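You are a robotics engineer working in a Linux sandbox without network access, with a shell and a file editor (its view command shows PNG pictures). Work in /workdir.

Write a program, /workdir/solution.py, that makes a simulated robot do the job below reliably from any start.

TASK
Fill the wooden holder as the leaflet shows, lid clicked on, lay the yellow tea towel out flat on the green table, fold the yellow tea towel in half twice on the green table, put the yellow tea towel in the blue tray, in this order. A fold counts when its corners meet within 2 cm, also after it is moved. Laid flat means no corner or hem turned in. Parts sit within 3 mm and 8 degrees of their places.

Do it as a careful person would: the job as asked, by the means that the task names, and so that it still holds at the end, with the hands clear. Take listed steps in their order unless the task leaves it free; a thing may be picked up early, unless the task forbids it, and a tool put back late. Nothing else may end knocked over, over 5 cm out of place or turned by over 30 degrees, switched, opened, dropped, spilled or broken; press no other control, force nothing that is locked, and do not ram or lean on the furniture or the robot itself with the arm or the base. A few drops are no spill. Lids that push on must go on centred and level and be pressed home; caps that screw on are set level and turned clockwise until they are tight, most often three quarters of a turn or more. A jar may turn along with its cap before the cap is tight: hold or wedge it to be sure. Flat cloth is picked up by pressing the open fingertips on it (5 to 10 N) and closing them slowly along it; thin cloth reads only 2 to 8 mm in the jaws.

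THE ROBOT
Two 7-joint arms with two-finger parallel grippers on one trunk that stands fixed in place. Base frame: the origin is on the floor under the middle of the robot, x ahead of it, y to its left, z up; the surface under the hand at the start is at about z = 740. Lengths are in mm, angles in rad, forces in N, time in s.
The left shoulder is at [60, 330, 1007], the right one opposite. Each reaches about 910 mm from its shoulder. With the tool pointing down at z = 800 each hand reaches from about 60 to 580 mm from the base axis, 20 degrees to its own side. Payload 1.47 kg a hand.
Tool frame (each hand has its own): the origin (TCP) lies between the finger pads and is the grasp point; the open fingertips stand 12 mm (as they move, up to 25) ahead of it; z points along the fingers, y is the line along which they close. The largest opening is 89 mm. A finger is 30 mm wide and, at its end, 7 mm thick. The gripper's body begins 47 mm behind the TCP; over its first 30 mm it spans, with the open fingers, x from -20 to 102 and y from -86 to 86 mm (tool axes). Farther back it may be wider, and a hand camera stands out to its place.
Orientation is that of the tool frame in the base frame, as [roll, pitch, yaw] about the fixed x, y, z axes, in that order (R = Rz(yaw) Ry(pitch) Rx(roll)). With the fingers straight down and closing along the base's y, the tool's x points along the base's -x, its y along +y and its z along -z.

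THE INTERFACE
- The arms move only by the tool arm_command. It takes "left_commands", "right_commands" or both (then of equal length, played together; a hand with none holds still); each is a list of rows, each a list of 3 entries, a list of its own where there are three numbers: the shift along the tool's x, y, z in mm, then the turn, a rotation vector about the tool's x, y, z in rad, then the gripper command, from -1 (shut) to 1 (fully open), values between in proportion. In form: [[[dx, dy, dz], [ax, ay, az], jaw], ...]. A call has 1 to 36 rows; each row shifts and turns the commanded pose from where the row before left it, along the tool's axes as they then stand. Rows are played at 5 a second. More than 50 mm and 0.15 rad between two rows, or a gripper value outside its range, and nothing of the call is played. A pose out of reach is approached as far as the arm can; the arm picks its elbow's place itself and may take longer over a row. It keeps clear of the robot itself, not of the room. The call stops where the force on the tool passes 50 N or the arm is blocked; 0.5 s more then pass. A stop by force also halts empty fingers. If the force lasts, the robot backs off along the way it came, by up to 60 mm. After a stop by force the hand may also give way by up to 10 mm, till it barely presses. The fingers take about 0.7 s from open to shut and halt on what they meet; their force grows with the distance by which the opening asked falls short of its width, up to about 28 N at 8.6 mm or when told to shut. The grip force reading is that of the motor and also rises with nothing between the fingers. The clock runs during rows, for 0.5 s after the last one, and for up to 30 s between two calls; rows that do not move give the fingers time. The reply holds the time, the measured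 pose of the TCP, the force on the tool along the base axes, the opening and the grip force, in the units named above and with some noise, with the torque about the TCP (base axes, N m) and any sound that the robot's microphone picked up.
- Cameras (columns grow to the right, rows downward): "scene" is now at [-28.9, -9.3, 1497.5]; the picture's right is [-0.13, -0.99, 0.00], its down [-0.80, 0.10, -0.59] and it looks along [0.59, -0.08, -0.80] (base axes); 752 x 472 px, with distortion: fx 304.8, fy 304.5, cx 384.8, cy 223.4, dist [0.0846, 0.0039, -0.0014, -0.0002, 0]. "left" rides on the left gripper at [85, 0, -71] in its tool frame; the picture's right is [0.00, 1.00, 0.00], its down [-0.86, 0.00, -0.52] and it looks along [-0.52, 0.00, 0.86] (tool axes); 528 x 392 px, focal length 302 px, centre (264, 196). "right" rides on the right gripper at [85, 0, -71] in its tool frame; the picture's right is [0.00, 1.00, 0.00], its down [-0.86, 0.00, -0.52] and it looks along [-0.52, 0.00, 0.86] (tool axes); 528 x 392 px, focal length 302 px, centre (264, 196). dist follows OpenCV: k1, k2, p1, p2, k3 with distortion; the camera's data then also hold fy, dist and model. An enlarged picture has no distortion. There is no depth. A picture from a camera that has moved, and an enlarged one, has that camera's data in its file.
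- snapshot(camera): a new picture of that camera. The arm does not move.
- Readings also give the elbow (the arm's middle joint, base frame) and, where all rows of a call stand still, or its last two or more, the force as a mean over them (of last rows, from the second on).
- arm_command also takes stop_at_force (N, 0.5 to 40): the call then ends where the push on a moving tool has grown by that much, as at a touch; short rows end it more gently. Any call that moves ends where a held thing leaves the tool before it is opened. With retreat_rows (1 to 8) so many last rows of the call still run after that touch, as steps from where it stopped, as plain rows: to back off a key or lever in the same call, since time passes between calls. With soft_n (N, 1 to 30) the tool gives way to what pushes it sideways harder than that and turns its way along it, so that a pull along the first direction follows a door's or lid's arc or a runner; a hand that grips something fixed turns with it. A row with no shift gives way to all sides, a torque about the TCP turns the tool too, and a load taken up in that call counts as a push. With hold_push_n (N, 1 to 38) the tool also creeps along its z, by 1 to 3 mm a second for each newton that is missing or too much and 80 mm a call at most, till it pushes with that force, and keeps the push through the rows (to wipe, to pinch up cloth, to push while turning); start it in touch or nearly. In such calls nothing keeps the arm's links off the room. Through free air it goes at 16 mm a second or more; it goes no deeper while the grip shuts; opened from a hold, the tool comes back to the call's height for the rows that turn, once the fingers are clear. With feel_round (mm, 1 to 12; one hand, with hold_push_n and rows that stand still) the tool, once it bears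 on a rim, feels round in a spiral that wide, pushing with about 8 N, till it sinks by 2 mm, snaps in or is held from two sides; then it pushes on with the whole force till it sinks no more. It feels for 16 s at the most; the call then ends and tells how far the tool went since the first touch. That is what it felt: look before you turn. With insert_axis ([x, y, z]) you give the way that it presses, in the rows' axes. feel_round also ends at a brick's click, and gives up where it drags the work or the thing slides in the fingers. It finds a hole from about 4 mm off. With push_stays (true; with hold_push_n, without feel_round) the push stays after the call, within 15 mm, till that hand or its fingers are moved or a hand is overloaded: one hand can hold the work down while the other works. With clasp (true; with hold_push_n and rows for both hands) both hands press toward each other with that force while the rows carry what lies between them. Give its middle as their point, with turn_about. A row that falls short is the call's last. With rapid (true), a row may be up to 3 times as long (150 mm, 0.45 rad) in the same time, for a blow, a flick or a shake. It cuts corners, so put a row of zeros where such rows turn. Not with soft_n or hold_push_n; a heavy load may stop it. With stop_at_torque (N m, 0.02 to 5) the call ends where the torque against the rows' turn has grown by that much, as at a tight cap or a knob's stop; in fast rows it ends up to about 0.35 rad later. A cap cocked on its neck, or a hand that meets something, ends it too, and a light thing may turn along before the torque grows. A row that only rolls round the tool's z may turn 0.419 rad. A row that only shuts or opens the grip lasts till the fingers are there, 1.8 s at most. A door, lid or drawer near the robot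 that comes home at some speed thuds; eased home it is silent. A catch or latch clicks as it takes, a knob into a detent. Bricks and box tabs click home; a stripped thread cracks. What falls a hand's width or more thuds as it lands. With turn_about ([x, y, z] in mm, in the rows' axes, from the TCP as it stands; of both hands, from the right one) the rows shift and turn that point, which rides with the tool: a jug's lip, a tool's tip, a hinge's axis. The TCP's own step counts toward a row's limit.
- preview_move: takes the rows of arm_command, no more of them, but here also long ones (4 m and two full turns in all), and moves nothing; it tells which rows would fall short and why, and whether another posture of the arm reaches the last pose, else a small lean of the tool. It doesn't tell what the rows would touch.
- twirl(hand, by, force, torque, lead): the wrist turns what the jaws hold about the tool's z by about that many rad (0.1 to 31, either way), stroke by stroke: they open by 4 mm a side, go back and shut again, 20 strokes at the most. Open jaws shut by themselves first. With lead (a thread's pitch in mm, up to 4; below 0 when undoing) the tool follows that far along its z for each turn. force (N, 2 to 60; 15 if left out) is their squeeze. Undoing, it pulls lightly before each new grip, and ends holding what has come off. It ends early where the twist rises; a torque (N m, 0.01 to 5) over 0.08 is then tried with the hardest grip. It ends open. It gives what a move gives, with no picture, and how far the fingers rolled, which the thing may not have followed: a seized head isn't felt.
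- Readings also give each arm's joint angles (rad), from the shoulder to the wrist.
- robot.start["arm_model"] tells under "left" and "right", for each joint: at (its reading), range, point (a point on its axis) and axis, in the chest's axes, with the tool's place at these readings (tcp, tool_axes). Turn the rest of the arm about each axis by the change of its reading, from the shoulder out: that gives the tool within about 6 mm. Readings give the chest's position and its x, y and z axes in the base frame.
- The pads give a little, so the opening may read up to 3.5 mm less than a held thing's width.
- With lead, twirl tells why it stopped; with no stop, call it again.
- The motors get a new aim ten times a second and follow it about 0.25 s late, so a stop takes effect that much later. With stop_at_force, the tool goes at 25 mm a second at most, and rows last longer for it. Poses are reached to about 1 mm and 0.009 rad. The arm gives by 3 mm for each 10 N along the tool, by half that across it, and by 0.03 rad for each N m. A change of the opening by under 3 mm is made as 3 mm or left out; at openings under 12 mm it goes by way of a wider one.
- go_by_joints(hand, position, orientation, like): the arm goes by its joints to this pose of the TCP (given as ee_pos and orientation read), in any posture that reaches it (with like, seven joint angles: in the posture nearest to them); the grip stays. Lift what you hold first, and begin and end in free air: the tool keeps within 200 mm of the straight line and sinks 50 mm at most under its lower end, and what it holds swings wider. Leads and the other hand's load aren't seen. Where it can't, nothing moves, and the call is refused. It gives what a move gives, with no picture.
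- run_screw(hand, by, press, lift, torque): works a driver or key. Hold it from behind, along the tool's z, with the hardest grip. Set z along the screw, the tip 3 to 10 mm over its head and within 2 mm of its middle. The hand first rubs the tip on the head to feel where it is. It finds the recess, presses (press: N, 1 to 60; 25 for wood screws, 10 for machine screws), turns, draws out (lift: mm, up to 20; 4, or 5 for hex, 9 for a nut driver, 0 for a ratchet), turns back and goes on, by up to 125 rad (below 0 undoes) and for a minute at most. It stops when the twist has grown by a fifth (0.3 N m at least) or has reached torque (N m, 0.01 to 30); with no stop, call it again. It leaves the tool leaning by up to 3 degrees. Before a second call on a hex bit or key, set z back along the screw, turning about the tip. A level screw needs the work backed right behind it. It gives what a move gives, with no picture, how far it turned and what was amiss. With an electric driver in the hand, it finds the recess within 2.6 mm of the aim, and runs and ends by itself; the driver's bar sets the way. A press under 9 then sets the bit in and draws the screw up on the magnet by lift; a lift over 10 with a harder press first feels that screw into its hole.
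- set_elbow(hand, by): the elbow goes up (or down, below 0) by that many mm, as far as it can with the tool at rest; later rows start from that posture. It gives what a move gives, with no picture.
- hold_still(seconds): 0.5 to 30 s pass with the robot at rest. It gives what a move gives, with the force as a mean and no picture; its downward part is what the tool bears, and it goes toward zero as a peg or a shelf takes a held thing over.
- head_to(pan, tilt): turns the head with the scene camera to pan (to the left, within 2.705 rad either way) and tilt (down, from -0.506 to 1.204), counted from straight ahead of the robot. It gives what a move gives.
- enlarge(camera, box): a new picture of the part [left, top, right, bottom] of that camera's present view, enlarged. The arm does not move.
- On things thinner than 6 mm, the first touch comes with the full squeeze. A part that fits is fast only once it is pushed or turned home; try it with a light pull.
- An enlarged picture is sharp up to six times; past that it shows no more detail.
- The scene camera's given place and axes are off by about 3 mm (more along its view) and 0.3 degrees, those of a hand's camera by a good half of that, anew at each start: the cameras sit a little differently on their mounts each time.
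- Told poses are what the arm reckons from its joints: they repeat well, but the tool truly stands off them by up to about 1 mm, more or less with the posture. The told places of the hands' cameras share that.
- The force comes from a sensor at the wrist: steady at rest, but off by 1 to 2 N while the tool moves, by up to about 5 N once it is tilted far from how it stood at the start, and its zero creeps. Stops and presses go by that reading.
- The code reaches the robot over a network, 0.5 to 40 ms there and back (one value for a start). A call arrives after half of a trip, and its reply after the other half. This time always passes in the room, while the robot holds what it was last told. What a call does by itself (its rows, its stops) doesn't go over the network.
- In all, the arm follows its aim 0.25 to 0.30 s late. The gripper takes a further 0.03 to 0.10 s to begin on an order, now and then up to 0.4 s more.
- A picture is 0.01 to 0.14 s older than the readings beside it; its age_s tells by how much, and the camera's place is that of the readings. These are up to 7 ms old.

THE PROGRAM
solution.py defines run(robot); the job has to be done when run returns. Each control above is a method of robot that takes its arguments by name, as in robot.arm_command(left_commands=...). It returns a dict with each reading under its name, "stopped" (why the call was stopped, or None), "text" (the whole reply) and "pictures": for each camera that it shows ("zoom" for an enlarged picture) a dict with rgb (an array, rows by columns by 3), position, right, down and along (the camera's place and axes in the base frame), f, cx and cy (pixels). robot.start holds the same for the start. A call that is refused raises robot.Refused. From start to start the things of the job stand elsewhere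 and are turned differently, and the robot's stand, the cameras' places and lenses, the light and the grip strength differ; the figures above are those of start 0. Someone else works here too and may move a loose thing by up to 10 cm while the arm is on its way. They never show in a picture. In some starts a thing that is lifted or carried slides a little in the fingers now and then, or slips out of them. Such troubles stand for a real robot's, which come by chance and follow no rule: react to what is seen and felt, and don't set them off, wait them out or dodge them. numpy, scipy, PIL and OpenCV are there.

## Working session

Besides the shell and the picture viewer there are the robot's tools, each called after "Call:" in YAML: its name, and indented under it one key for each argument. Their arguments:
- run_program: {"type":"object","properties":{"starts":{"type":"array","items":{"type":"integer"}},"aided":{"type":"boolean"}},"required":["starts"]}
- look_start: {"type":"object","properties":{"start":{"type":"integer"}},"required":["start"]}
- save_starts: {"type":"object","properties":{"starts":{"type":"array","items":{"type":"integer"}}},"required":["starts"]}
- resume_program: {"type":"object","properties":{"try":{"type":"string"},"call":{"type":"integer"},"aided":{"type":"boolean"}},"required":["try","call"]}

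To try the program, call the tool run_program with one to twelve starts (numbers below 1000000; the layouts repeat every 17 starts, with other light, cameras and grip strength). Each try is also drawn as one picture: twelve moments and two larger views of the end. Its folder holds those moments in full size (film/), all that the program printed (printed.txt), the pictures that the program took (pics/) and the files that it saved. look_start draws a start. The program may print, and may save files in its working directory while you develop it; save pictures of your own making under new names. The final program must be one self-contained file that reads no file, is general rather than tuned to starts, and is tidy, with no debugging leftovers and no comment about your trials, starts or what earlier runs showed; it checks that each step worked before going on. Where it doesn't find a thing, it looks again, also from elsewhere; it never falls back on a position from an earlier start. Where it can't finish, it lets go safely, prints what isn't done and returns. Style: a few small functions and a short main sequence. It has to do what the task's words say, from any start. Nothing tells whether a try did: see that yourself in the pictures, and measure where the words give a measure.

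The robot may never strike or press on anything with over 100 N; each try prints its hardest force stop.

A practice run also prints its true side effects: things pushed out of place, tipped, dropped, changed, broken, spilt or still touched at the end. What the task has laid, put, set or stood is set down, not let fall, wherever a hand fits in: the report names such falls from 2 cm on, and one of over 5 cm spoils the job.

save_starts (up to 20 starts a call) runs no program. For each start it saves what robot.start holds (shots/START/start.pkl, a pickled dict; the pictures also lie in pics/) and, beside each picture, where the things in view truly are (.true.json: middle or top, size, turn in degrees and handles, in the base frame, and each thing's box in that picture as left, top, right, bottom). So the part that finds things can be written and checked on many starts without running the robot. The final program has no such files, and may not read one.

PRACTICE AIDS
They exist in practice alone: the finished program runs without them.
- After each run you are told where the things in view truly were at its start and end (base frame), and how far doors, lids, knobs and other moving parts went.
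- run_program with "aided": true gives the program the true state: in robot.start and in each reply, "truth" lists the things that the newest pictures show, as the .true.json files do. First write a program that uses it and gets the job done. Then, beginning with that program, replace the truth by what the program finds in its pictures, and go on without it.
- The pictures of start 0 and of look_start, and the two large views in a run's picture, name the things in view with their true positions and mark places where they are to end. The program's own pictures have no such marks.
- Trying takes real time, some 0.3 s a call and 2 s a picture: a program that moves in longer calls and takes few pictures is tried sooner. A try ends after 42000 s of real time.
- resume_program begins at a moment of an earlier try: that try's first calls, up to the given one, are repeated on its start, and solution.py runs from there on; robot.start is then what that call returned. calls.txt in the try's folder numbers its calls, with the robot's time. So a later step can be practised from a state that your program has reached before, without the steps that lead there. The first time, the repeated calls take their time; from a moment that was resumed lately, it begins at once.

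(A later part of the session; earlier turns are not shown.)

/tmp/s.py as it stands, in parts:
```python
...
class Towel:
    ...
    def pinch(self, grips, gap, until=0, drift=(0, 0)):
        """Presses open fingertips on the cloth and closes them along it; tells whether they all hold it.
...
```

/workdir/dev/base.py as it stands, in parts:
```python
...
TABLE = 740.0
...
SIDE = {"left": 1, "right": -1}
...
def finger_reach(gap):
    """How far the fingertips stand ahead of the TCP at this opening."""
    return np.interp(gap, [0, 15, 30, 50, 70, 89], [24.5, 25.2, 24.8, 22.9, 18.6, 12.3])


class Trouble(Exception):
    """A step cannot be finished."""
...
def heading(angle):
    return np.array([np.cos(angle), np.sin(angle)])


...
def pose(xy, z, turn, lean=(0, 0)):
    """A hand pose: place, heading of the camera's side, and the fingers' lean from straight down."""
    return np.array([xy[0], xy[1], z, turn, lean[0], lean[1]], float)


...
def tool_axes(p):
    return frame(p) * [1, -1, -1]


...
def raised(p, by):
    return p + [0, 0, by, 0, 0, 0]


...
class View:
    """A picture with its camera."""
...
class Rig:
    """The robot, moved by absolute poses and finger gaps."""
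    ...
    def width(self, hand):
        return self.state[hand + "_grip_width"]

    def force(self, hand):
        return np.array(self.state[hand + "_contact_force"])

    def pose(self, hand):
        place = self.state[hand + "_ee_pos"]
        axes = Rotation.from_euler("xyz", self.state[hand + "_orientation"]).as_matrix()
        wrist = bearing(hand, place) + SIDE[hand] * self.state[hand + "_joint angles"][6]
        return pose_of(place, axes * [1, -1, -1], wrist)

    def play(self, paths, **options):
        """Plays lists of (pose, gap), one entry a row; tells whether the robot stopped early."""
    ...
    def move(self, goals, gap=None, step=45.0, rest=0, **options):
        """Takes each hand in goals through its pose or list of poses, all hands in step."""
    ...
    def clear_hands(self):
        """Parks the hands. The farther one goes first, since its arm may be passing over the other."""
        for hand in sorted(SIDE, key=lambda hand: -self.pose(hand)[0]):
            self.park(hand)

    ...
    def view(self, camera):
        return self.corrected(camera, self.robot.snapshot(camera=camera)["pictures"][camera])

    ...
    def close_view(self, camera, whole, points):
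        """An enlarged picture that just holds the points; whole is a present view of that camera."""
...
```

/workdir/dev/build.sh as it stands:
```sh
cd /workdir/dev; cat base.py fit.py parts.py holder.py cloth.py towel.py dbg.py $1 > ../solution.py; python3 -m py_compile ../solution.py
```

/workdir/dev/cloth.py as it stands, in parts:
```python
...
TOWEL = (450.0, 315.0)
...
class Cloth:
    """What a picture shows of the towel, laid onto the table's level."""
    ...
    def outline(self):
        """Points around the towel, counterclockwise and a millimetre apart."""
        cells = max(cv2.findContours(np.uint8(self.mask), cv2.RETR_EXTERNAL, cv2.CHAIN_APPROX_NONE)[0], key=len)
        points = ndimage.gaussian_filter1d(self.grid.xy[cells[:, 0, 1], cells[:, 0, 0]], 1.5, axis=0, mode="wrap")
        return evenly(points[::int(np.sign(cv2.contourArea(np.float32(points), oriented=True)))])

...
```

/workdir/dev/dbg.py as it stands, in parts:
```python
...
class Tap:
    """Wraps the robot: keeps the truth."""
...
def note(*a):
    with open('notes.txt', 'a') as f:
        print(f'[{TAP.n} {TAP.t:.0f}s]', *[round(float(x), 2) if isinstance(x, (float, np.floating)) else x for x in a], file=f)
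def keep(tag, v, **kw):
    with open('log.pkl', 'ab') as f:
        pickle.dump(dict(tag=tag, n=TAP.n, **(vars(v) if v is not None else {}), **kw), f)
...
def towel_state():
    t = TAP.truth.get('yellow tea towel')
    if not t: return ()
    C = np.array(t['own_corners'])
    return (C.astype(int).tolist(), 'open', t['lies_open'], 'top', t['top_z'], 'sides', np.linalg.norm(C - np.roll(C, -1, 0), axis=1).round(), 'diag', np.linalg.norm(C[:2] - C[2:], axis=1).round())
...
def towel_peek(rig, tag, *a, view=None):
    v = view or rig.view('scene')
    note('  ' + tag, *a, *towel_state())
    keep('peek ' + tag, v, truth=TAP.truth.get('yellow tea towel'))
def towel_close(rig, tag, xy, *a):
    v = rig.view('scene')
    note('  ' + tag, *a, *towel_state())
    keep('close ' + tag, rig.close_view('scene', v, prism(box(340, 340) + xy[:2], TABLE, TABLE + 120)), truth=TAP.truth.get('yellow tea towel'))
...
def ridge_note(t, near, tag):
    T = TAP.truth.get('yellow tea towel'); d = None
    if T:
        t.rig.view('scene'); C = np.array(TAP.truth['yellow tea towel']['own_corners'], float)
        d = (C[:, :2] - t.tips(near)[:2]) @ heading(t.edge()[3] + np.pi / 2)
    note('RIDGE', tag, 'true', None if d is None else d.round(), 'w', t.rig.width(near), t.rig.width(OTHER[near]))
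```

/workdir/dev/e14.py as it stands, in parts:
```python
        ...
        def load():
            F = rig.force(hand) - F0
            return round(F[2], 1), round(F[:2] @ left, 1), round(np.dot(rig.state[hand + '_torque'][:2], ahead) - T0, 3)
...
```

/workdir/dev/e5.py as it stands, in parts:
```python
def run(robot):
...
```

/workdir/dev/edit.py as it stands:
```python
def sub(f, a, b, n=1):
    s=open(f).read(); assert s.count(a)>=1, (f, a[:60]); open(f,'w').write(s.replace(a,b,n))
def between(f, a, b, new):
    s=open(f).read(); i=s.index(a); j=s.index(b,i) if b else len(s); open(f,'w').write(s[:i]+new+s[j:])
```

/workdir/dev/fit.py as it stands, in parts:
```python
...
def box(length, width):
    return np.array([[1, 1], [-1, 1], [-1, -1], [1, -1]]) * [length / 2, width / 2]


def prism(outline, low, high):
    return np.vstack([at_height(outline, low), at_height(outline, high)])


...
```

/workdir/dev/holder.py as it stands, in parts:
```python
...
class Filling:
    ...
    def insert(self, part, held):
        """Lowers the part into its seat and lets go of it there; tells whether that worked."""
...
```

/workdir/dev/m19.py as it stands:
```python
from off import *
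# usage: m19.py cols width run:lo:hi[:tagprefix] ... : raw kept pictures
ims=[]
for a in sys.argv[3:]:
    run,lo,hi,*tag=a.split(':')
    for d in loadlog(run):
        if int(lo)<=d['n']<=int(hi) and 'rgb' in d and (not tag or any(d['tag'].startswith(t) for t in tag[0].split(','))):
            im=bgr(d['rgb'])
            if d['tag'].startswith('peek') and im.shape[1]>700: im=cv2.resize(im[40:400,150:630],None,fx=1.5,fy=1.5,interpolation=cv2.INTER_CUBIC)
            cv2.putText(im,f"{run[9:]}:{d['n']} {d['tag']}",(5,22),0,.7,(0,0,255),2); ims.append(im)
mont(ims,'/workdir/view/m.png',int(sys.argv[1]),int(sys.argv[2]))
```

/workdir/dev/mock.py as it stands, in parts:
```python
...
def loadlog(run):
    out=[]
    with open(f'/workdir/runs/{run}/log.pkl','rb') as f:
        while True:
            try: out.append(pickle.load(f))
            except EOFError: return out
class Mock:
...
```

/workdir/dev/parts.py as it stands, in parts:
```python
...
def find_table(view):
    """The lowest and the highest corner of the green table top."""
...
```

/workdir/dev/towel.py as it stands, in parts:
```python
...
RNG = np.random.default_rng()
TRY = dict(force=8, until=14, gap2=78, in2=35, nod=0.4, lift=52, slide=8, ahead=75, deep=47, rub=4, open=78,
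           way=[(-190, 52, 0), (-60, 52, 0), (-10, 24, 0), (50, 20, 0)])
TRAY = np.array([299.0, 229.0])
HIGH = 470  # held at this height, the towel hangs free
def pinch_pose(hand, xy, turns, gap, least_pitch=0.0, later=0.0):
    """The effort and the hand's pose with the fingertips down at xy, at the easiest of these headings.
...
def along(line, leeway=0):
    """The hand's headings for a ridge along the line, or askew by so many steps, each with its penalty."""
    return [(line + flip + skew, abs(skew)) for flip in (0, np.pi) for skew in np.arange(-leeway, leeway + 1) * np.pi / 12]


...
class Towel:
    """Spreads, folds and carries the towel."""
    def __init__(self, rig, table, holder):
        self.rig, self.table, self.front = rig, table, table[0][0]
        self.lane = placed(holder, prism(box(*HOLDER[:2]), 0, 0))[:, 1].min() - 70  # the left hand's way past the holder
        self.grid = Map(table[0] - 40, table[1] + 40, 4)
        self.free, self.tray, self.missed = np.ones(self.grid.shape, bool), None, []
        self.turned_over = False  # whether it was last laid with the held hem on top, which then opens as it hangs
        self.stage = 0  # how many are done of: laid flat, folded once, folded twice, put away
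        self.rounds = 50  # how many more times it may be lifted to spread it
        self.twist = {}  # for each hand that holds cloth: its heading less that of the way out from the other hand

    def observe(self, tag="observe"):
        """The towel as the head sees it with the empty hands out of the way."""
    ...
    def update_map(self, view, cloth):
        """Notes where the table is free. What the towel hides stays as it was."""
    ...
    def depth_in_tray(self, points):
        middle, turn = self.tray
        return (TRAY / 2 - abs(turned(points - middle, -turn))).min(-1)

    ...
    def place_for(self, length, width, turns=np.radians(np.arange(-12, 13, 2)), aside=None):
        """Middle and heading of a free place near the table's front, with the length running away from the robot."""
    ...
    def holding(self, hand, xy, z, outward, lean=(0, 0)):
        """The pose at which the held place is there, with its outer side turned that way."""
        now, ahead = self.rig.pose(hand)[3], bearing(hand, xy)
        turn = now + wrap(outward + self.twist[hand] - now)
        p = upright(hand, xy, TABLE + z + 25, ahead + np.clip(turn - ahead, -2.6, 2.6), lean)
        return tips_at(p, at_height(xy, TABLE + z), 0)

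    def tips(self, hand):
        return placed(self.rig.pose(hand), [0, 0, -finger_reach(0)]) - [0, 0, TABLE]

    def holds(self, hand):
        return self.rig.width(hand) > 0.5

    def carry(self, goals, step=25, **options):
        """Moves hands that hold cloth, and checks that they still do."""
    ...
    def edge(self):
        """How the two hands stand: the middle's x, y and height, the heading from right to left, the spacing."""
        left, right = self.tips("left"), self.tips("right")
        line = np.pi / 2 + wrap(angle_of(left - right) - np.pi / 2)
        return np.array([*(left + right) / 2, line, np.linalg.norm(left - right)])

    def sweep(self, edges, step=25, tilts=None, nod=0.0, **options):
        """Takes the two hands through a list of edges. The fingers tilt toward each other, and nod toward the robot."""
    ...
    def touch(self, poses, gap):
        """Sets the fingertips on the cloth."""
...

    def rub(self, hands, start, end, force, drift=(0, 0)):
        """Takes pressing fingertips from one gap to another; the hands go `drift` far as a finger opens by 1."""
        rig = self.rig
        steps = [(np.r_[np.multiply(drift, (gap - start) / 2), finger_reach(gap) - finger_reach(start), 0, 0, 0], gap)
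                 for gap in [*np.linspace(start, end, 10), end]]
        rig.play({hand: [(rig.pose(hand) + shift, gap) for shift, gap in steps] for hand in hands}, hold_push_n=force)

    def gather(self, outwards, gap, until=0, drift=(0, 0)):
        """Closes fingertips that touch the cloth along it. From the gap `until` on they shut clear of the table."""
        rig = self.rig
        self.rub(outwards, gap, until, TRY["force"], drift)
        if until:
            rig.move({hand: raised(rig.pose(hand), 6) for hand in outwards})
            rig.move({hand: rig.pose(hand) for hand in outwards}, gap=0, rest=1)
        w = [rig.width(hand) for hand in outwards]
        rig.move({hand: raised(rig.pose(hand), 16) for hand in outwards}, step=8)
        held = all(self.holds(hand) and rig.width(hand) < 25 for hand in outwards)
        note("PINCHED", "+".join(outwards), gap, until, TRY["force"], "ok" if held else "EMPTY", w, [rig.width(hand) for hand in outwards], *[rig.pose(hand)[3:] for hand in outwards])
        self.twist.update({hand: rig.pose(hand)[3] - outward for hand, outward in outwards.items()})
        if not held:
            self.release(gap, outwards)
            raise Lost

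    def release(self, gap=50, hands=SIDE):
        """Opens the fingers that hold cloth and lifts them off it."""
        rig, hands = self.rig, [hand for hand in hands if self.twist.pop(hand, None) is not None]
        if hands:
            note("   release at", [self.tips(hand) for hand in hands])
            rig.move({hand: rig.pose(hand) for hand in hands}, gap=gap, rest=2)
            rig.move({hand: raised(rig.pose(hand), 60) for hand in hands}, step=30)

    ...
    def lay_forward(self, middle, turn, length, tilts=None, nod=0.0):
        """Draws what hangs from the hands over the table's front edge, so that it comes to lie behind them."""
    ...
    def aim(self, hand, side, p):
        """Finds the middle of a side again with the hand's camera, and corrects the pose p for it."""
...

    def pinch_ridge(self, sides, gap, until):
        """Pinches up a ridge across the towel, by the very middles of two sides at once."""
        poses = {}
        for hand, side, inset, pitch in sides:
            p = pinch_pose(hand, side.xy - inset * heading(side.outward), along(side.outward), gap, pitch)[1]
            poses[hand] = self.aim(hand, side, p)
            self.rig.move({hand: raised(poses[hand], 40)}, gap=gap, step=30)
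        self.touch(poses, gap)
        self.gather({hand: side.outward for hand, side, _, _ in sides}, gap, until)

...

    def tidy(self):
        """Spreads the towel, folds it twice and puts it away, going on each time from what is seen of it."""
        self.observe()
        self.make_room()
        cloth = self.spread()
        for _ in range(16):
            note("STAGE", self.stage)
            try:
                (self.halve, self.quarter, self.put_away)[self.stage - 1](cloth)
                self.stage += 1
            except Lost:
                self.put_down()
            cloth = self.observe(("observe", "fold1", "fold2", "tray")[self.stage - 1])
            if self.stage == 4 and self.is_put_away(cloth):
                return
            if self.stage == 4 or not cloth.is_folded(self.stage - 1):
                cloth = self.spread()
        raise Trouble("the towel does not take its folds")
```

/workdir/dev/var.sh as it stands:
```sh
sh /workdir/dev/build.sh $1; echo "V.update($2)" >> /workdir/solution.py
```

```bash
cd /workdir; cat dev/e14.py; grep -h -E "TRIAL|closed|lifted|hanging" runs/03[012]_*/notes.txt | cut -c1-220; sed -n '/def scoop/,/def tidy/p' dev/towel5.py; sed -n 300,350p runs/042_start104/calls.txt | tr '\n' ';'
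```

```text
def corners(rig):
    rig.view('scene')
    return np.array(TAP.truth['yellow tea towel']['own_corners'], float)
def layer_trials(rig, trials, hand='right'):
    """Two-layer pinches at the near hems; logs the take-up of each layer on each side."""
    C = corners(rig)
    for n, v in enumerate(trials):
        v = dict(dict(gap=78, force=8, pitch=0.25, inset=32, off=0, bal=0, comp=1, until=14, rows=10, roll=0), **v); gap = v['gap']
        order = np.argsort(C[:, 1]); R, L = order[:2], order[2:]
        left = unit((C[L].mean(0) - C[R].mean(0))[:2]); ahead = turned(left, -np.pi / 2)
        spot = C[:, :2].mean(0) + v['inset'] * ahead + v['off'] * left
        p = pinch_pose(hand, spot, angle_of(-ahead), gap, 0, v['pitch'])[1]
        p = tips_at(p + np.r_[0, 0, 0, 0, v['roll'] * left], placed(p, [0, 0, -finger_reach(gap)]), gap)
        if n == 0: rig.move({hand: upright(hand, p, TABLE + 120, p[3])}, gap=gap)
        rig.move({hand: raised(p, 25)}, gap=gap); rig.move({hand: raised(p, 10)}, rest=3)
        T0, F0 = np.dot(rig.state[hand + '_torque'][:2], ahead), rig.force(hand)
        def load():
            F = rig.force(hand) - F0
            return round(F[2], 1), round(F[:2] @ left, 1), round(np.dot(rig.state[hand + '_torque'][:2], ahead) - T0, 3)
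        rig.move({hand: raised(p, -8)}, step=5, stop_at_force=3)
        rig.play({hand: [(rig.pose(hand), gap)] * 3}, hold_push_n=v['force'], push_stays=True); loads = [load()]
        for _ in range(v['bal']):
            q = rig.pose(hand); tip = placed(q, [0, 0, -finger_reach(gap)])
            T = loads[-1][2] - loads[-1][1] * finger_reach(gap) / 1000
            q = tips_at(q + np.r_[0, 0, 0, 0, 0.04 * T * left], tip, gap)
            rig.play({hand: [(q, gap)] * 3}, hold_push_n=v['force'], push_stays=True); loads.append(load())
        t0 = TAP.t
        rig.play({hand: [(raised(rig.pose(hand), v['comp'] * (finger_reach(g) - finger_reach(gap))), g) for g in [*np.linspace(gap, v['until'], v['rows']), v['until']]]}, hold_push_n=v['force'])
        w, t1 = rig.width(hand), TAP.t - t0; loads.append(load())
        view = rig.view(hand); keep('pinched', rig.close_view(hand, view, prism(box(90, 90) + spot, TABLE, TABLE + 30)))
        D = corners(rig); took = (D - C)[:, :2] @ left
        pair = {0: 1, 1: 0, 2: 3, 3: 2}
        note('TRIAL', {k: x for k, x in v.items() if k in trials[n]}, 'took L/R', *[f'{k}{pair[k]}: {-took[k]:.0f}/{took[pair[k]]:.0f}' for k in sorted(L)], 'of', (gap - w) / 2, 'loads', *[list(map(float, x)) for x in loads], 't', t1)
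        rig.play({hand: [(raised(rig.pose(hand), finger_reach(g) - finger_reach(w)), g) for g in [*np.linspace(w, gap, 8), gap]]}, hold_push_n=v['force'])
        rig.move({hand: raised(rig.pose(hand), 25)})
        E = corners(rig); note('   back', ((E - C)[:, :2] @ left).round(), 'z', E[:, 2] - TABLE, TAP.truth['yellow tea towel']['top_z']); C = E
def run(robot):
    robot = Tap(robot); rig = Rig(robot)
    rig.park('right'); rig.park('left')
    layer_trials(rig, V['trials'])
    note('real', time.time()-robot.t0)
V = dict()
[12 526s] TRIAL {'force': 8, 'off': 0} took L/R 01: 39/39 32: 38/39 of 31.8 loads [7.8, -0.4, -0.131] [8.1, -0.2, -0.153] t 3.8
[23 562s] TRIAL {'force': 20, 'off': 40} took L/R 01: 30/44 32: 33/43 of -6.9 loads [12.9, 0.8, 0.014] [19.4, 0.2, -0.333] t 26.8
[34 646s] TRIAL {'gap': 50, 'force': 20, 'off': -40} took L/R 01: 85/-13 32: 51/-17 of -20.5 loads [16.2, 0.0, -0.145] [19.8, -0.6, -0.102] t 41.3
[45 660s] TRIAL {'gap': 50, 'force': 8, 'off': 20} took L/R 01: 0/24 32: -13/15 of 17.8 loads [7.8, -0.8, -0.04] [9.0, -1.2, -0.1] t 4.5
[58 675s] TRIAL {'force': 8, 'off': -20, 'bal': 2} took L/R 01: 33/39 32: 23/39 of 31.6 loads [7.9, -0.8, -0.078] [8.3, -0.5, -0.139] [7.9, -0.5, -0.034] [7.5, -0.9, -0.001] t 4.0
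[69 711s] TRIAL {'force': 20, 'pitch': 0, 'off': 0} took L/R 01: 40/49 32: 33/39 of -6.5 loads [10.0, -0.2, -0.003] [21.1, -0.6, -0.15] t 26.7
[9 529s] closed 01: 26/35 32: 22/36 z [2. 8. 1. 1.] F/T/w 9.5/-0.16/14.8 7.6/0.02/14.4
[15 537s] lifted 01: 36/60 32: 32/51 z [2. 7. 1. 1.] F/T/w -0.7/-0.04/4.4 0.1/0.00/4.4
[19 541s] hanging 01: 156/136 32: 153/158 z [64. 82. 62. 60.] F/T/w -0.7/-0.04/4.4 0.2/-0.05/4.4
[9 529s] closed 01: 29/35 32: 31/33 z [1. 8. 1. 1.] F/T/w 9.7/-0.06/14.8 7.8/0.04/14.8
[15 537s] lifted 01: 44/35 32: 40/32 z [2. 9. 1. 1.] F/T/w -0.3/-0.01/3.7 0.2/0.01/6.3
[19 540s] hanging 01: 153/140 32: 148/159 z [70. 69. 45. 66.] F/T/w -0.3/-0.00/3.7 0.3/0.01/6.3
300 495.6 s arm_command;301 509.8 s arm_command;302 511.3 s arm_command;303 516.2 s arm_command;304 516.3 s snapshot;305 521.5 s arm_command;306 526.1 s arm_command;307 527.7 s arm_command;308 528.6 s arm_command;309 529.4 s arm_command;310 531.7 s go_by_joints;311 532.4 s arm_command;312 534.6 s go_by_joints;313 534.7 s snapshot;314 534.9 s enlarge;315 538.4 s arm_command;316 538.4 s snapshot;317 540.7 s arm_command;318 544.4 s arm_command;319 544.5 s snapshot;320 546.8 s arm_command;321 547.8 s arm_command;322 549.9 s arm_command;323 550.9 s arm_command;324 553.1 s arm_command;325 556.9 s arm_command;326 557.7 s arm_command;327 563.4 s arm_command;328 564.4 s arm_command;329 565.4 s arm_command;330 565.4 s snapshot;331 568.0 s arm_command;332 572.4 s arm_command;333 572.4 s snapshot;334 575.8 s arm_command;335 579.6 s arm_command;336 579.6 s snapshot;337 581.0 s arm_command;338 582.0 s arm_command;339 583.4 s arm_command;340 585.5 s go_by_joints;341 586.6 s arm_command;342 589.6 s go_by_joints;343 589.6 s snapshot;344 589.8 s enlarge;345 594.4 s arm_command;346 594.4 s snapshot;347 597.3 s arm_command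;348 599.4 s arm_command;349 604.0 s arm_command;350 607.3 s arm_command;
```

```bash
cd /workdir/dev; python3 m19.py 4 480 042_start102:575:610:fold1,peek,fold2 042_start106:405:440:fold1,peek,fold2 042_start114:389:425:fold1,peek,fold2 042_start117:486:520:fold1,peek,fold2
```

```text
(no output)
```

View /workdir/view/m.png

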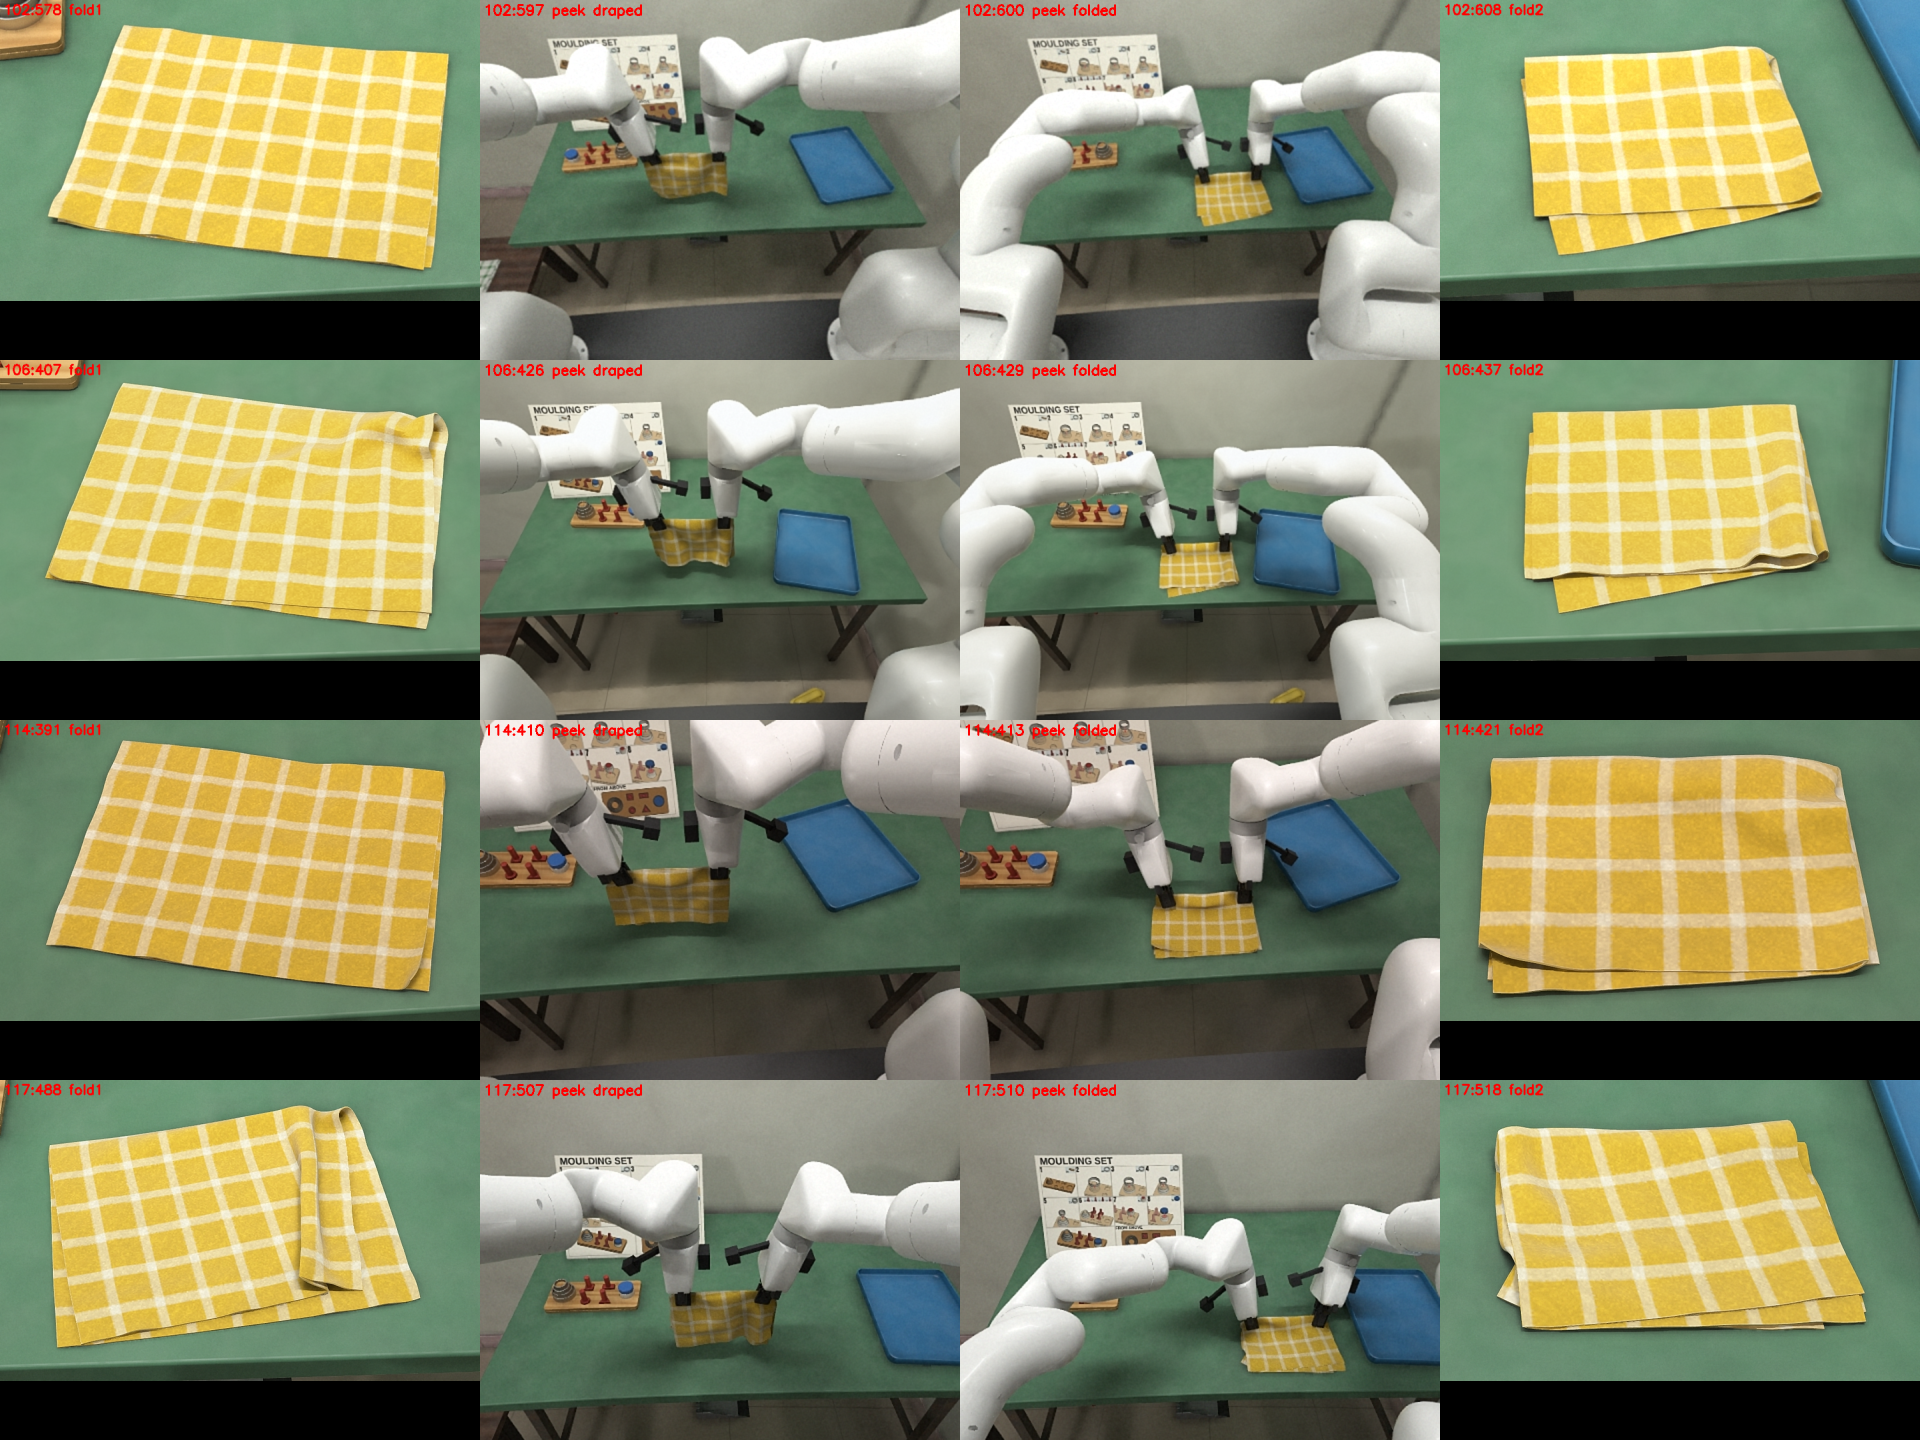

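```bash
cd /workdir/dev; cat > /tmp/ed2.py <<'EOF'
import sys; sys.path.insert(0,'/workdir/dev')
from edit import *
import os; os.chdir('/workdir/dev')
between('towel.py','TRY = dict(','TRAY = np','''TRY = dict(force=8, until=14, gap2=78, fgap=78, in2=35, nod=0.4, slide=8, ahead=75, seq=1, lift=16, bal=0, lag=0,
           deep=40, pgap=66, puntil=14, pnod=0.3, open=66, away=0, low=18, past=10, pdrift=1)
''')
between('towel.py','    def rub(self','    def release(self','''    def rub(self, hands, start, end, force, drift=(0, 0)):
        """Takes pressing fingertips from one gap to another; the hands go `drift` far as a finger opens by 1."""
        rig, gaps = self.rig, [*np.linspace(start, end, 10), end]
        steps = [(np.r_[np.multiply(drift, (gap - start) / 2), finger_reach(late) - finger_reach(start), 0, 0, 0], gap)
                 for gap, late in zip(gaps, [start] * TRY["lag"] + gaps)]
        rig.play({hand: [(rig.pose(hand) + shift, gap) for shift, gap in steps] for hand in hands}, hold_push_n=force)

    def gather(self, outwards, gap, until=0, drift=(0, 0), lift=16):
        """Closes fingertips that touch the cloth along it. From the gap `until` on they shut clear of the table."""
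        rig = self.rig
        self.rub(outwards, gap, until, TRY["force"], drift)
        loads = [(rig.force(hand)[2], round(np.dot(rig.state[hand + "_torque"], tool_axes(rig.pose(hand))[:, 0]), 2)) for hand in outwards]
        if until:
            rig.move({hand: raised(rig.pose(hand), 6) for hand in outwards})
            rig.move({hand: rig.pose(hand) for hand in outwards}, gap=0, rest=1)
        w = [rig.width(hand) for hand in outwards]
        if lift:
            rig.move({hand: raised(rig.pose(hand), lift) for hand in outwards}, step=8)
        held = all(self.holds(hand) and rig.width(hand) < 25 for hand in outwards)
        note("PINCHED", "+".join(outwards), gap, until, TRY["force"], "ok" if held else "EMPTY", w, [rig.width(hand) for hand in outwards], *[rig.pose(hand)[3:] for hand in outwards], np.array(loads).tolist())
        self.twist.update({hand: rig.pose(hand)[3] - outward for hand, outward in outwards.items()})
        if not held:
            self.release(gap, outwards)
            raise Lost

''')
between('towel.py','    def pinch_ridge(','    def tidy(','''    def hover(self, hand, side, inset, gap, turns, pitch=0.0):
        """Brings the open fingers over the very middle of a side; gives the pose for the pinch."""
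        p = self.aim(hand, side, pinch_pose(hand, side.xy - inset * heading(side.outward), turns, gap, pitch)[1])
        self.rig.move({hand: raised(p, 40)}, gap=gap, step=30)
        return p

    def halve(self, cloth):
        """The first fold. It is laid a little askew, so that the arms can pass each other for the second."""
        sides = {"left": cloth.sides()[3], "right": cloth.sides()[1]}
        self.touch({hand: self.hover(hand, side, 26, 36, along(side.outward)) for hand, side in sides.items()}, 36)
        self.gather({hand: side.outward for hand, side in sides.items()}, 36)
        x, y, _, line, spacing = self.edge()
        self.sweep([[x, y, TOWEL[0] / 2 + 30, line, spacing]], 15, rest=2)
        towel_peek(self.rig, "draped", spacing)
        place = self.place_for(TOWEL[0] / 2, TOWEL[1], (-0.2, 0.2))
        self.lay_forward(*place, TOWEL[0] / 2)
        self.release(30)

    def quarter(self, cloth):
        """The second fold, across the first."""
        hems, _, crease, _ = cloth.sides()
        near, far = ("left", "right") if hems.xy[1] > crease.xy[1] else ("right", "left")
        gap, fgap, until = TRY["gap2"], TRY["fgap"], TRY["until"]
        poses = {near: self.hover(near, hems, TRY["in2"], gap, along(hems.outward), 0.25),
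                 far: self.hover(far, crease, 26, fgap, along(crease.outward))}
        if TRY["seq"]:
            self.touch({far: poses[far]}, fgap)
            self.gather({far: crease.outward}, fgap, until, lift=TRY["lift"])
            hand_close(self.rig, near, "cone", poses[near])
            self.touch({near: poses[near]}, gap)
            self.gather({near: hems.outward}, gap, until)
        else:
            self.touch(poses, gap)
            self.gather({near: hems.outward, far: crease.outward}, gap, until)
        (x, y, _, line, spacing), tilts = self.edge(), {near: 0.25, far: 0.0}
        self.sweep([[x, y, 34, line, spacing]], 8, tilts)
        ridge_note(self, near, near)
        hand_close(self.rig, near, "ridge", poses[near])
        if TRY.get("stop"):
            raise Trouble("stop")
        self.sweep([[x, y, 175, line, spacing]], 15, tilts)
        self.sweep([[x - 50, y, 190, np.pi / 2, spacing]], 20, tilts, rest=2)
        towel_peek(self.rig, "draped", spacing)
        middle, turn = self.place_for(TOWEL[1] / 2 + 40, TOWEL[0] / 2, [0], self.tray[0][1] + 300)
        self.lay_forward(middle, turn, TOWEL[1] / 2, tilts, TRY["nod"])
        towel_peek(self.rig, "folded", spacing, self.rig.width("left"), self.rig.width("right"))
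        self.release(30)
        self.closed_side = 2 + SIDE[far]

    # -- putting it away

    def put_away(self, cloth):
        """Gathers all layers at the end where the first fold joins them, and lays the towel lengthwise into the tray."""
        rig, hand, gap, end, (tray, turn) = self.rig, "right", TRY["pgap"], cloth.sides()[self.closed_side], self.tray
        outward = turn + np.pi * (not TRY["away"])
        way, length = heading(outward), TOWEL[0] / 2 - TRY["deep"] - gap / 2
        self.touch({hand: self.hover(hand, end, TRY["deep"], gap, along(end.outward + np.pi / 2))}, gap)
        self.gather({hand: end.outward}, gap, TRY["puntil"], TRY["pdrift"] * heading(end.outward))
        xy = self.tips(hand)[:2]
        towel_close(self.rig, "gathered", xy)
        self.carry({hand: self.holding(hand, xy - 0.4 * length * heading(end.outward), length + 70, end.outward)}, 15)
        towel_close(self.rig, "lifted", xy)
        self.carry({hand: self.holding(hand, tray - 140 * way, length + 60, outward)}, 20, rest=2)
        towel_close(self.rig, "hanging", tray - 140 * way)
        stops = [(-115, length + 5, 0), (length - 112 + TRY["past"], TRY["low"], TRY["pnod"])]
        self.carry({hand: [self.holding(hand, tray + far * way, z, outward, -nod * way) for far, z, nod in stops]}, 12)
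        towel_close(self.rig, "in the tray", tray)
        rig.move({hand: rig.pose(hand) + np.r_[TRY["open"] / 2 * way, 0, 0, 0, 0]}, gap=TRY["open"], step=10)
        self.release(TRY["open"])

    def is_put_away(self, cloth):
        """Whether the towel is in the tray and has kept its folded size. Its top seems farther from the head than it is."""
        note("in tray?", self.depth_in_tray(cloth.outline()).min(), cloth.area)
        return self.depth_in_tray(cloth.outline()).min() > -25 and 24000 < cloth.area < 44000

''')
sub('towel.py','''        self.twist = {}  # for each''','''        self.closed_side = None  # which side of the quartered towel the first fold makes
        self.twist = {}  # for each''')
open('dbg.py','a').write('''def hand_close(rig, hand, tag, p):
    v = rig.view(hand); keep('hand ' + tag, v); keep('close ' + tag, rig.close_view('scene', rig.view('scene'), prism(box(400, 400) + p[:2] + [80, 0], TABLE, TABLE + 60)))
    note('  ' + tag, *towel_state())
''')
open('e19.py','w').write('''def run(robot):
    robot = Tap(robot); rig = Rig(robot)
    TRY.update(V); note('VARIANT', V)
    rig.parked = set(SIDE); rig.scene_error = np.array(V.get("err", [2.99, 2.47, -4.56]))
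    table = find_table(rig.view('scene'))
    th = robot.truth['wooden holder']
    t = Towel(rig, table, pose(th['centre'][:2], TABLE, np.radians(th['yaw'])))
    try:
        cloth = t.observe('fold1'); t.closed_side = V.get('side', 1)
        if cloth.area > 55000:
            t.quarter(cloth); cloth = t.observe('fold2')
        t.put_away(cloth); t.is_put_away(t.observe('tray'))
    except (Trouble, Lost) as e:
        note('TROUBLE', repr(e))
    note('real', time.time()-robot.t0)
V = {}
''')
EOF
python3 /tmp/ed2.py; sh var.sh e19.py "{}"; grep -n "def along" -A3 towel.py; grep -n "def frame" -A2 base.py
cat > /tmp/t11.py <<'EOF'
import sys; sys.argv=['x']
exec(open('/workdir/dev/mock.py').read())
L=[d for d in loadlog('042_start104') if d['tag'] in('fold1','fold2')]
import json,cv2
def pv(n):
    d=json.load(open(f'/workdir/runs/042_start104/pics/{n}.json')); d['rgb']=cv2.imread(f'/workdir/runs/042_start104/pics/{n}.png')[...,::-1].copy(); return View(d)
m=Tap(Mock([L[0]])); rig=Rig(m); t=Towel(rig,(np.array([375.,-600]),np.array([1050.,600])),pose((685,314),740,4.56))
def mk(d):
    v=View.__new__(View)
    for k in ('rgb','eye','axes','focal','centre','k1'): setattr(v,k,d[k])
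    return v
t.tray=(np.array([571.,-397]),-0.31)
t.aim=lambda hand,side,p: (print('aim',hand,p),p)[1]
rig.clear_hands()
for d,f in zip(L,(t.quarter,t.put_away)):
    v=mk(d); c=Cloth(v,d['low'],d['high']); t.update_map(v,c); f(c); rig.clear_hands()
print(open('notes.txt').read())
EOF
python3 /tmp/t11.py
```

```text
30:def along(line, leeway=0):
31-    """The hand's headings for a ridge along the line, or askew by so many steps, each with its penalty."""
32-    return [(line + flip + skew, abs(skew)) for flip in (0, np.pi) for skew in np.arange(-leeway, leeway + 1) * np.pi / 12]
33-
59:def frame(p):
60-    return (Rotation.from_rotvec([p[5], -p[4], 0]) * Rotation.from_euler("z", p[3])).as_matrix()
61-
aim left [449.74  54.76 759.16  -0.2    0.25  -0.05]
aim right [617.09  21.6  755.95  -0.2    0.     0.  ]
aim right [ 498.16 -168.87  759.46   -0.      0.      0.  ]
[10 0s] PINCHED right 78 14 8 ok [2.5] [2.5] [-0.2 -0.  -0. ] [[0.0, 0.0]]
[13 0s]   cone
[19 0s] PINCHED left 78 14 8 ok [2.5] [2.5] [-0.2   0.25 -0.05] [[0.0, 0.0]]
[20 0s] RIDGE left true None w 2.5 2.5
[23 0s]   ridge
[26 0s]   draped 164.59
[26 0s] place [488.75 -95.  ] 0 15.0
[29 0s]   folded 164.59 2.5 2.5
[29 0s]    release at [array([539.5 , -12.71,  16.  ]), array([ 539.5, -177.3,   16. ])]
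[42 0s] PINCHED right 66 14 8 ok [2.5] [2.5] [-0. -0. -0.] [[0.0, 0.0]]
[43 0s]   gathered
[46 0s]   lifted
[49 0s]   hanging
[52 0s]   in the tray
[54 0s]    release at [array([ 491.96, -371.68,   18.  ])]
```

Call:
resume_program:
  try: "042_start104"
  call: 314
  aided: true

```text
start 104: the program ran to its end; ended at 629 s after 70 calls; force stops 0; side effects: none; picture: runs/043_start104/film.png
truly, at the start (base frame, mm): wooden holder middle [686.0, 314.0, 769.0], turned -99.0 degrees; large pastry ring middle [475.0, 295.0, 748.0], turned 10.0 degrees; medium pastry ring middle [542.0, 523.0, 748.0], turned 18.0 degrees; small pastry ring middle [546.0, 115.0, 748.0], turned -160.0 degrees; tiny pastry ring middle [547.0, 214.0, 748.0], turned 79.0 degrees; round cake stamp middle [638.0, 472.0, 765.0], turned 109.0 degrees; square cake stamp middle [575.0, 409.0, 765.0], turned -58.0 degrees; triangular cake stamp middle [462.0, 562.0, 765.0], turned -26.0 degrees; oblong cake stamp middle [518.0, 374.0, 765.0], turned -89.0 degrees; dye pot middle [405.0, 73.0, 755.0], turned 179.0 degrees; dye pot lid middle [450.0, 388.0, 746.0], turned -165.0 degrees; yellow tea towel middle [530.0, -25.0, 760.0], its own corners [[450.0, -92.0, 741.0], [601.0, -119.0, 745.0], [663.0, 38.0, 741.0], [505.0, 100.0, 741.0]], 25% lying open; green table top [715.0, 0.0, 740.0], turned -90.0 degrees; tray top [595.0, -363.0, 744.0], turned -114.0 degrees
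truly, at the end (base frame, mm): wooden holder middle [686.0, 314.0, 769.0], turned -99.0 degrees; large pastry ring middle [698.0, 392.0, 766.0], turned 17.0 degrees; medium pastry ring middle [698.0, 392.0, 776.0], turned 2.0 degrees; small pastry ring middle [698.0, 391.0, 786.0], turned 120.0 degrees; tiny pastry ring middle [698.0, 391.0, 796.0], turned 99.0 degrees; round cake stamp middle [664.0, 336.0, 775.0], turned 81.0 degrees; square cake stamp middle [714.0, 329.0, 775.0], turned -99.0 degrees; triangular cake stamp middle [659.0, 284.0, 775.0], turned -99.0 degrees; oblong cake stamp middle [706.0, 277.0, 775.0], turned -99.0 degrees; dye pot middle [672.0, 228.0, 765.0], turned -154.0 degrees; dye pot lid middle [672.0, 228.0, 781.0], turned 178.0 degrees; yellow tea towel middle [611.0, -417.0, 759.0], its own corners [[694.0, -372.0, 745.0], [682.0, -370.0, 745.0], [677.0, -365.0, 750.0], [714.0, -376.0, 745.0]], 24% lying open; green table top [715.0, 0.0, 740.0], turned -90.0 degrees; tray top [571.0, -397.0, 744.0], turned -108.0 degrees; blue tray middle [571.0, -397.0, 752.0], turned -108.0 degrees
```

```bash
cd /workdir/dev; cut -c1-250 ../runs/043_start104/notes.txt; python3 m19.py 4 480 043_start104:0:999:fold1,hand,close,fold2,tray
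```

```text
[0 531s] VARIANT {}
[3 531s] FOLD1 area 74 [315. 228. 315. 228.] [0.74, 0.72, 0.72, 0.69] [[446, 219, 741], [381, -91, 741], [384, -91, 743], [445, 220, 743]] open 0.51 top 747.0 sides [317.   4. 317.   2.] diag [316. 318.]
[5 535s]    band 321.45 -1.71
[5 535s] side left [414.05  62.34] [-5.48  2.8 ] 2.95 [[446, 219, 741], [381, -91, 741], [384, -91, 743], [445, 220, 743]] open 0.51 top 747.0 sides [317.   4. 317.   2.] diag [316. 318.]
[8 541s]    band 321.38 1.05
[8 541s] side right [637.59  18.97] [-2.14  1.48] -0.19 [[446, 219, 741], [381, -91, 741], [384, -91, 743], [445, 220, 743]] open 0.51 top 747.0 sides [317.   4. 317.   2.] diag [316. 318.]
[15 554s] PINCHED right 78 14 8 ok [4.3] [4.3] [-0.2  0.   0. ] [[8.3, -0.0]]
[18 554s]   cone [[471, 212, 741], [406, -93, 741], [409, -92, 743], [470, 212, 743]] open 0.44 top 789.0 sides [312.   4. 310.   2.] diag [310. 312.]
[24 564s] PINCHED left 78 14 8 ok [4.9] [4.9] [-0.19  0.25 -0.05] [[8.2, -0.05]]
[26 565s] RIDGE left true [-119.  117.  117. -118.] w 4.9 4.3
[29 565s]   ridge [[442, 180, 741], [392, -51, 741], [394, -51, 743], [440, 179, 742]] open 0.38 top 804.0 sides [236.   3. 235.   2.] diag [236. 235.]
[32 573s]   draped 164.48 [[484, 152, 794], [479, 155, 795], [472, 151, 799], [511, 145, 802]] open 0.07 top 960.0 sides [ 6.  9. 40. 29.] diag [13. 34.]
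[32 573s] place [ 486.57 -100.  ] 0 15.0
[35 580s]   folded 164.48 4.3 4.1 [[412, 14, 742], [412, 16, 743], [413, 15, 745], [422, 17, 741]] open 0.22 top 785.0 sides [ 2.  2. 10. 10.] diag [ 3. 10.]
[35 580s]    release at [array([538.11, -17.88,  16.65]), array([ 537.63, -181.54,   17.26])]
[43 591s] FOLD2 area 39 [226. 160. 222. 167.] [0.79, 0.7, 0.52, 0.36] [[412, 14, 742], [411, 15, 743], [415, 14, 745], [421, 17, 741]] open 0.26 top 752.0 sides [ 2.  5.  8. 10.] diag [ 4. 10.]
[45 595s]    band 165.12 -7.86
[45 595s] side right [ 501.08 -211.11] [-7.88  0.8 ] -1.55 [[412, 14, 742], [411, 15, 743], [415, 14, 745], [421, 17, 741]] open 0.26 top 752.0 sides [ 2.  5.  8. 10.] diag [ 4. 10.]
[52 606s] PINCHED right 66 14 8 ok [13.2] [12.7] [ 0.02  0.   -0.  ] [[9.0, -0.07]]
[53 606s]   gathered [[412, 15, 742], [411, 17, 743], [416, 16, 745], [422, 19, 741]] open 0.22 top 785.0 sides [ 2.  5.  8. 11.] diag [ 5. 11.]
[56 610s]   lifted [[494, -61, 741], [423, -63, 798], [424, -59, 803], [497, -48, 741]] open 0.11 top 982.0 sides [91.  6. 96. 13.] diag [94. 95.]
[59 615s]   hanging [[695, -372, 745], [730, -394, 781], [731, -398, 784], [713, -376, 747]] open 0.09 top 975.0 sides [55.  5. 47. 19.] diag [59. 42.]
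[62 621s]   in the tray [[694, -372, 745], [681, -370, 745], [675, -364, 752], [714, -376, 745]] open 0.22 top 794.0 sides [13. 11. 41. 20.] diag [22. 34.]
[64 622s]    release at [array([ 492.59, -373.28,   17.5 ])]
[70 628s] TRAY area 38 [137. 172. 180. 264.] [0.28, 0.23, 0.14, 0.07, 0.02] [[694, -372, 745], [682, -370, 745], [677, -365, 750], [714, -376, 745]] open 0.24 top 792.0 sides [12.  9. 39. 20.] diag [19. 33.]
[70 628s] in tray? -44.83 37634.38
[70 628s] real 553.91
```

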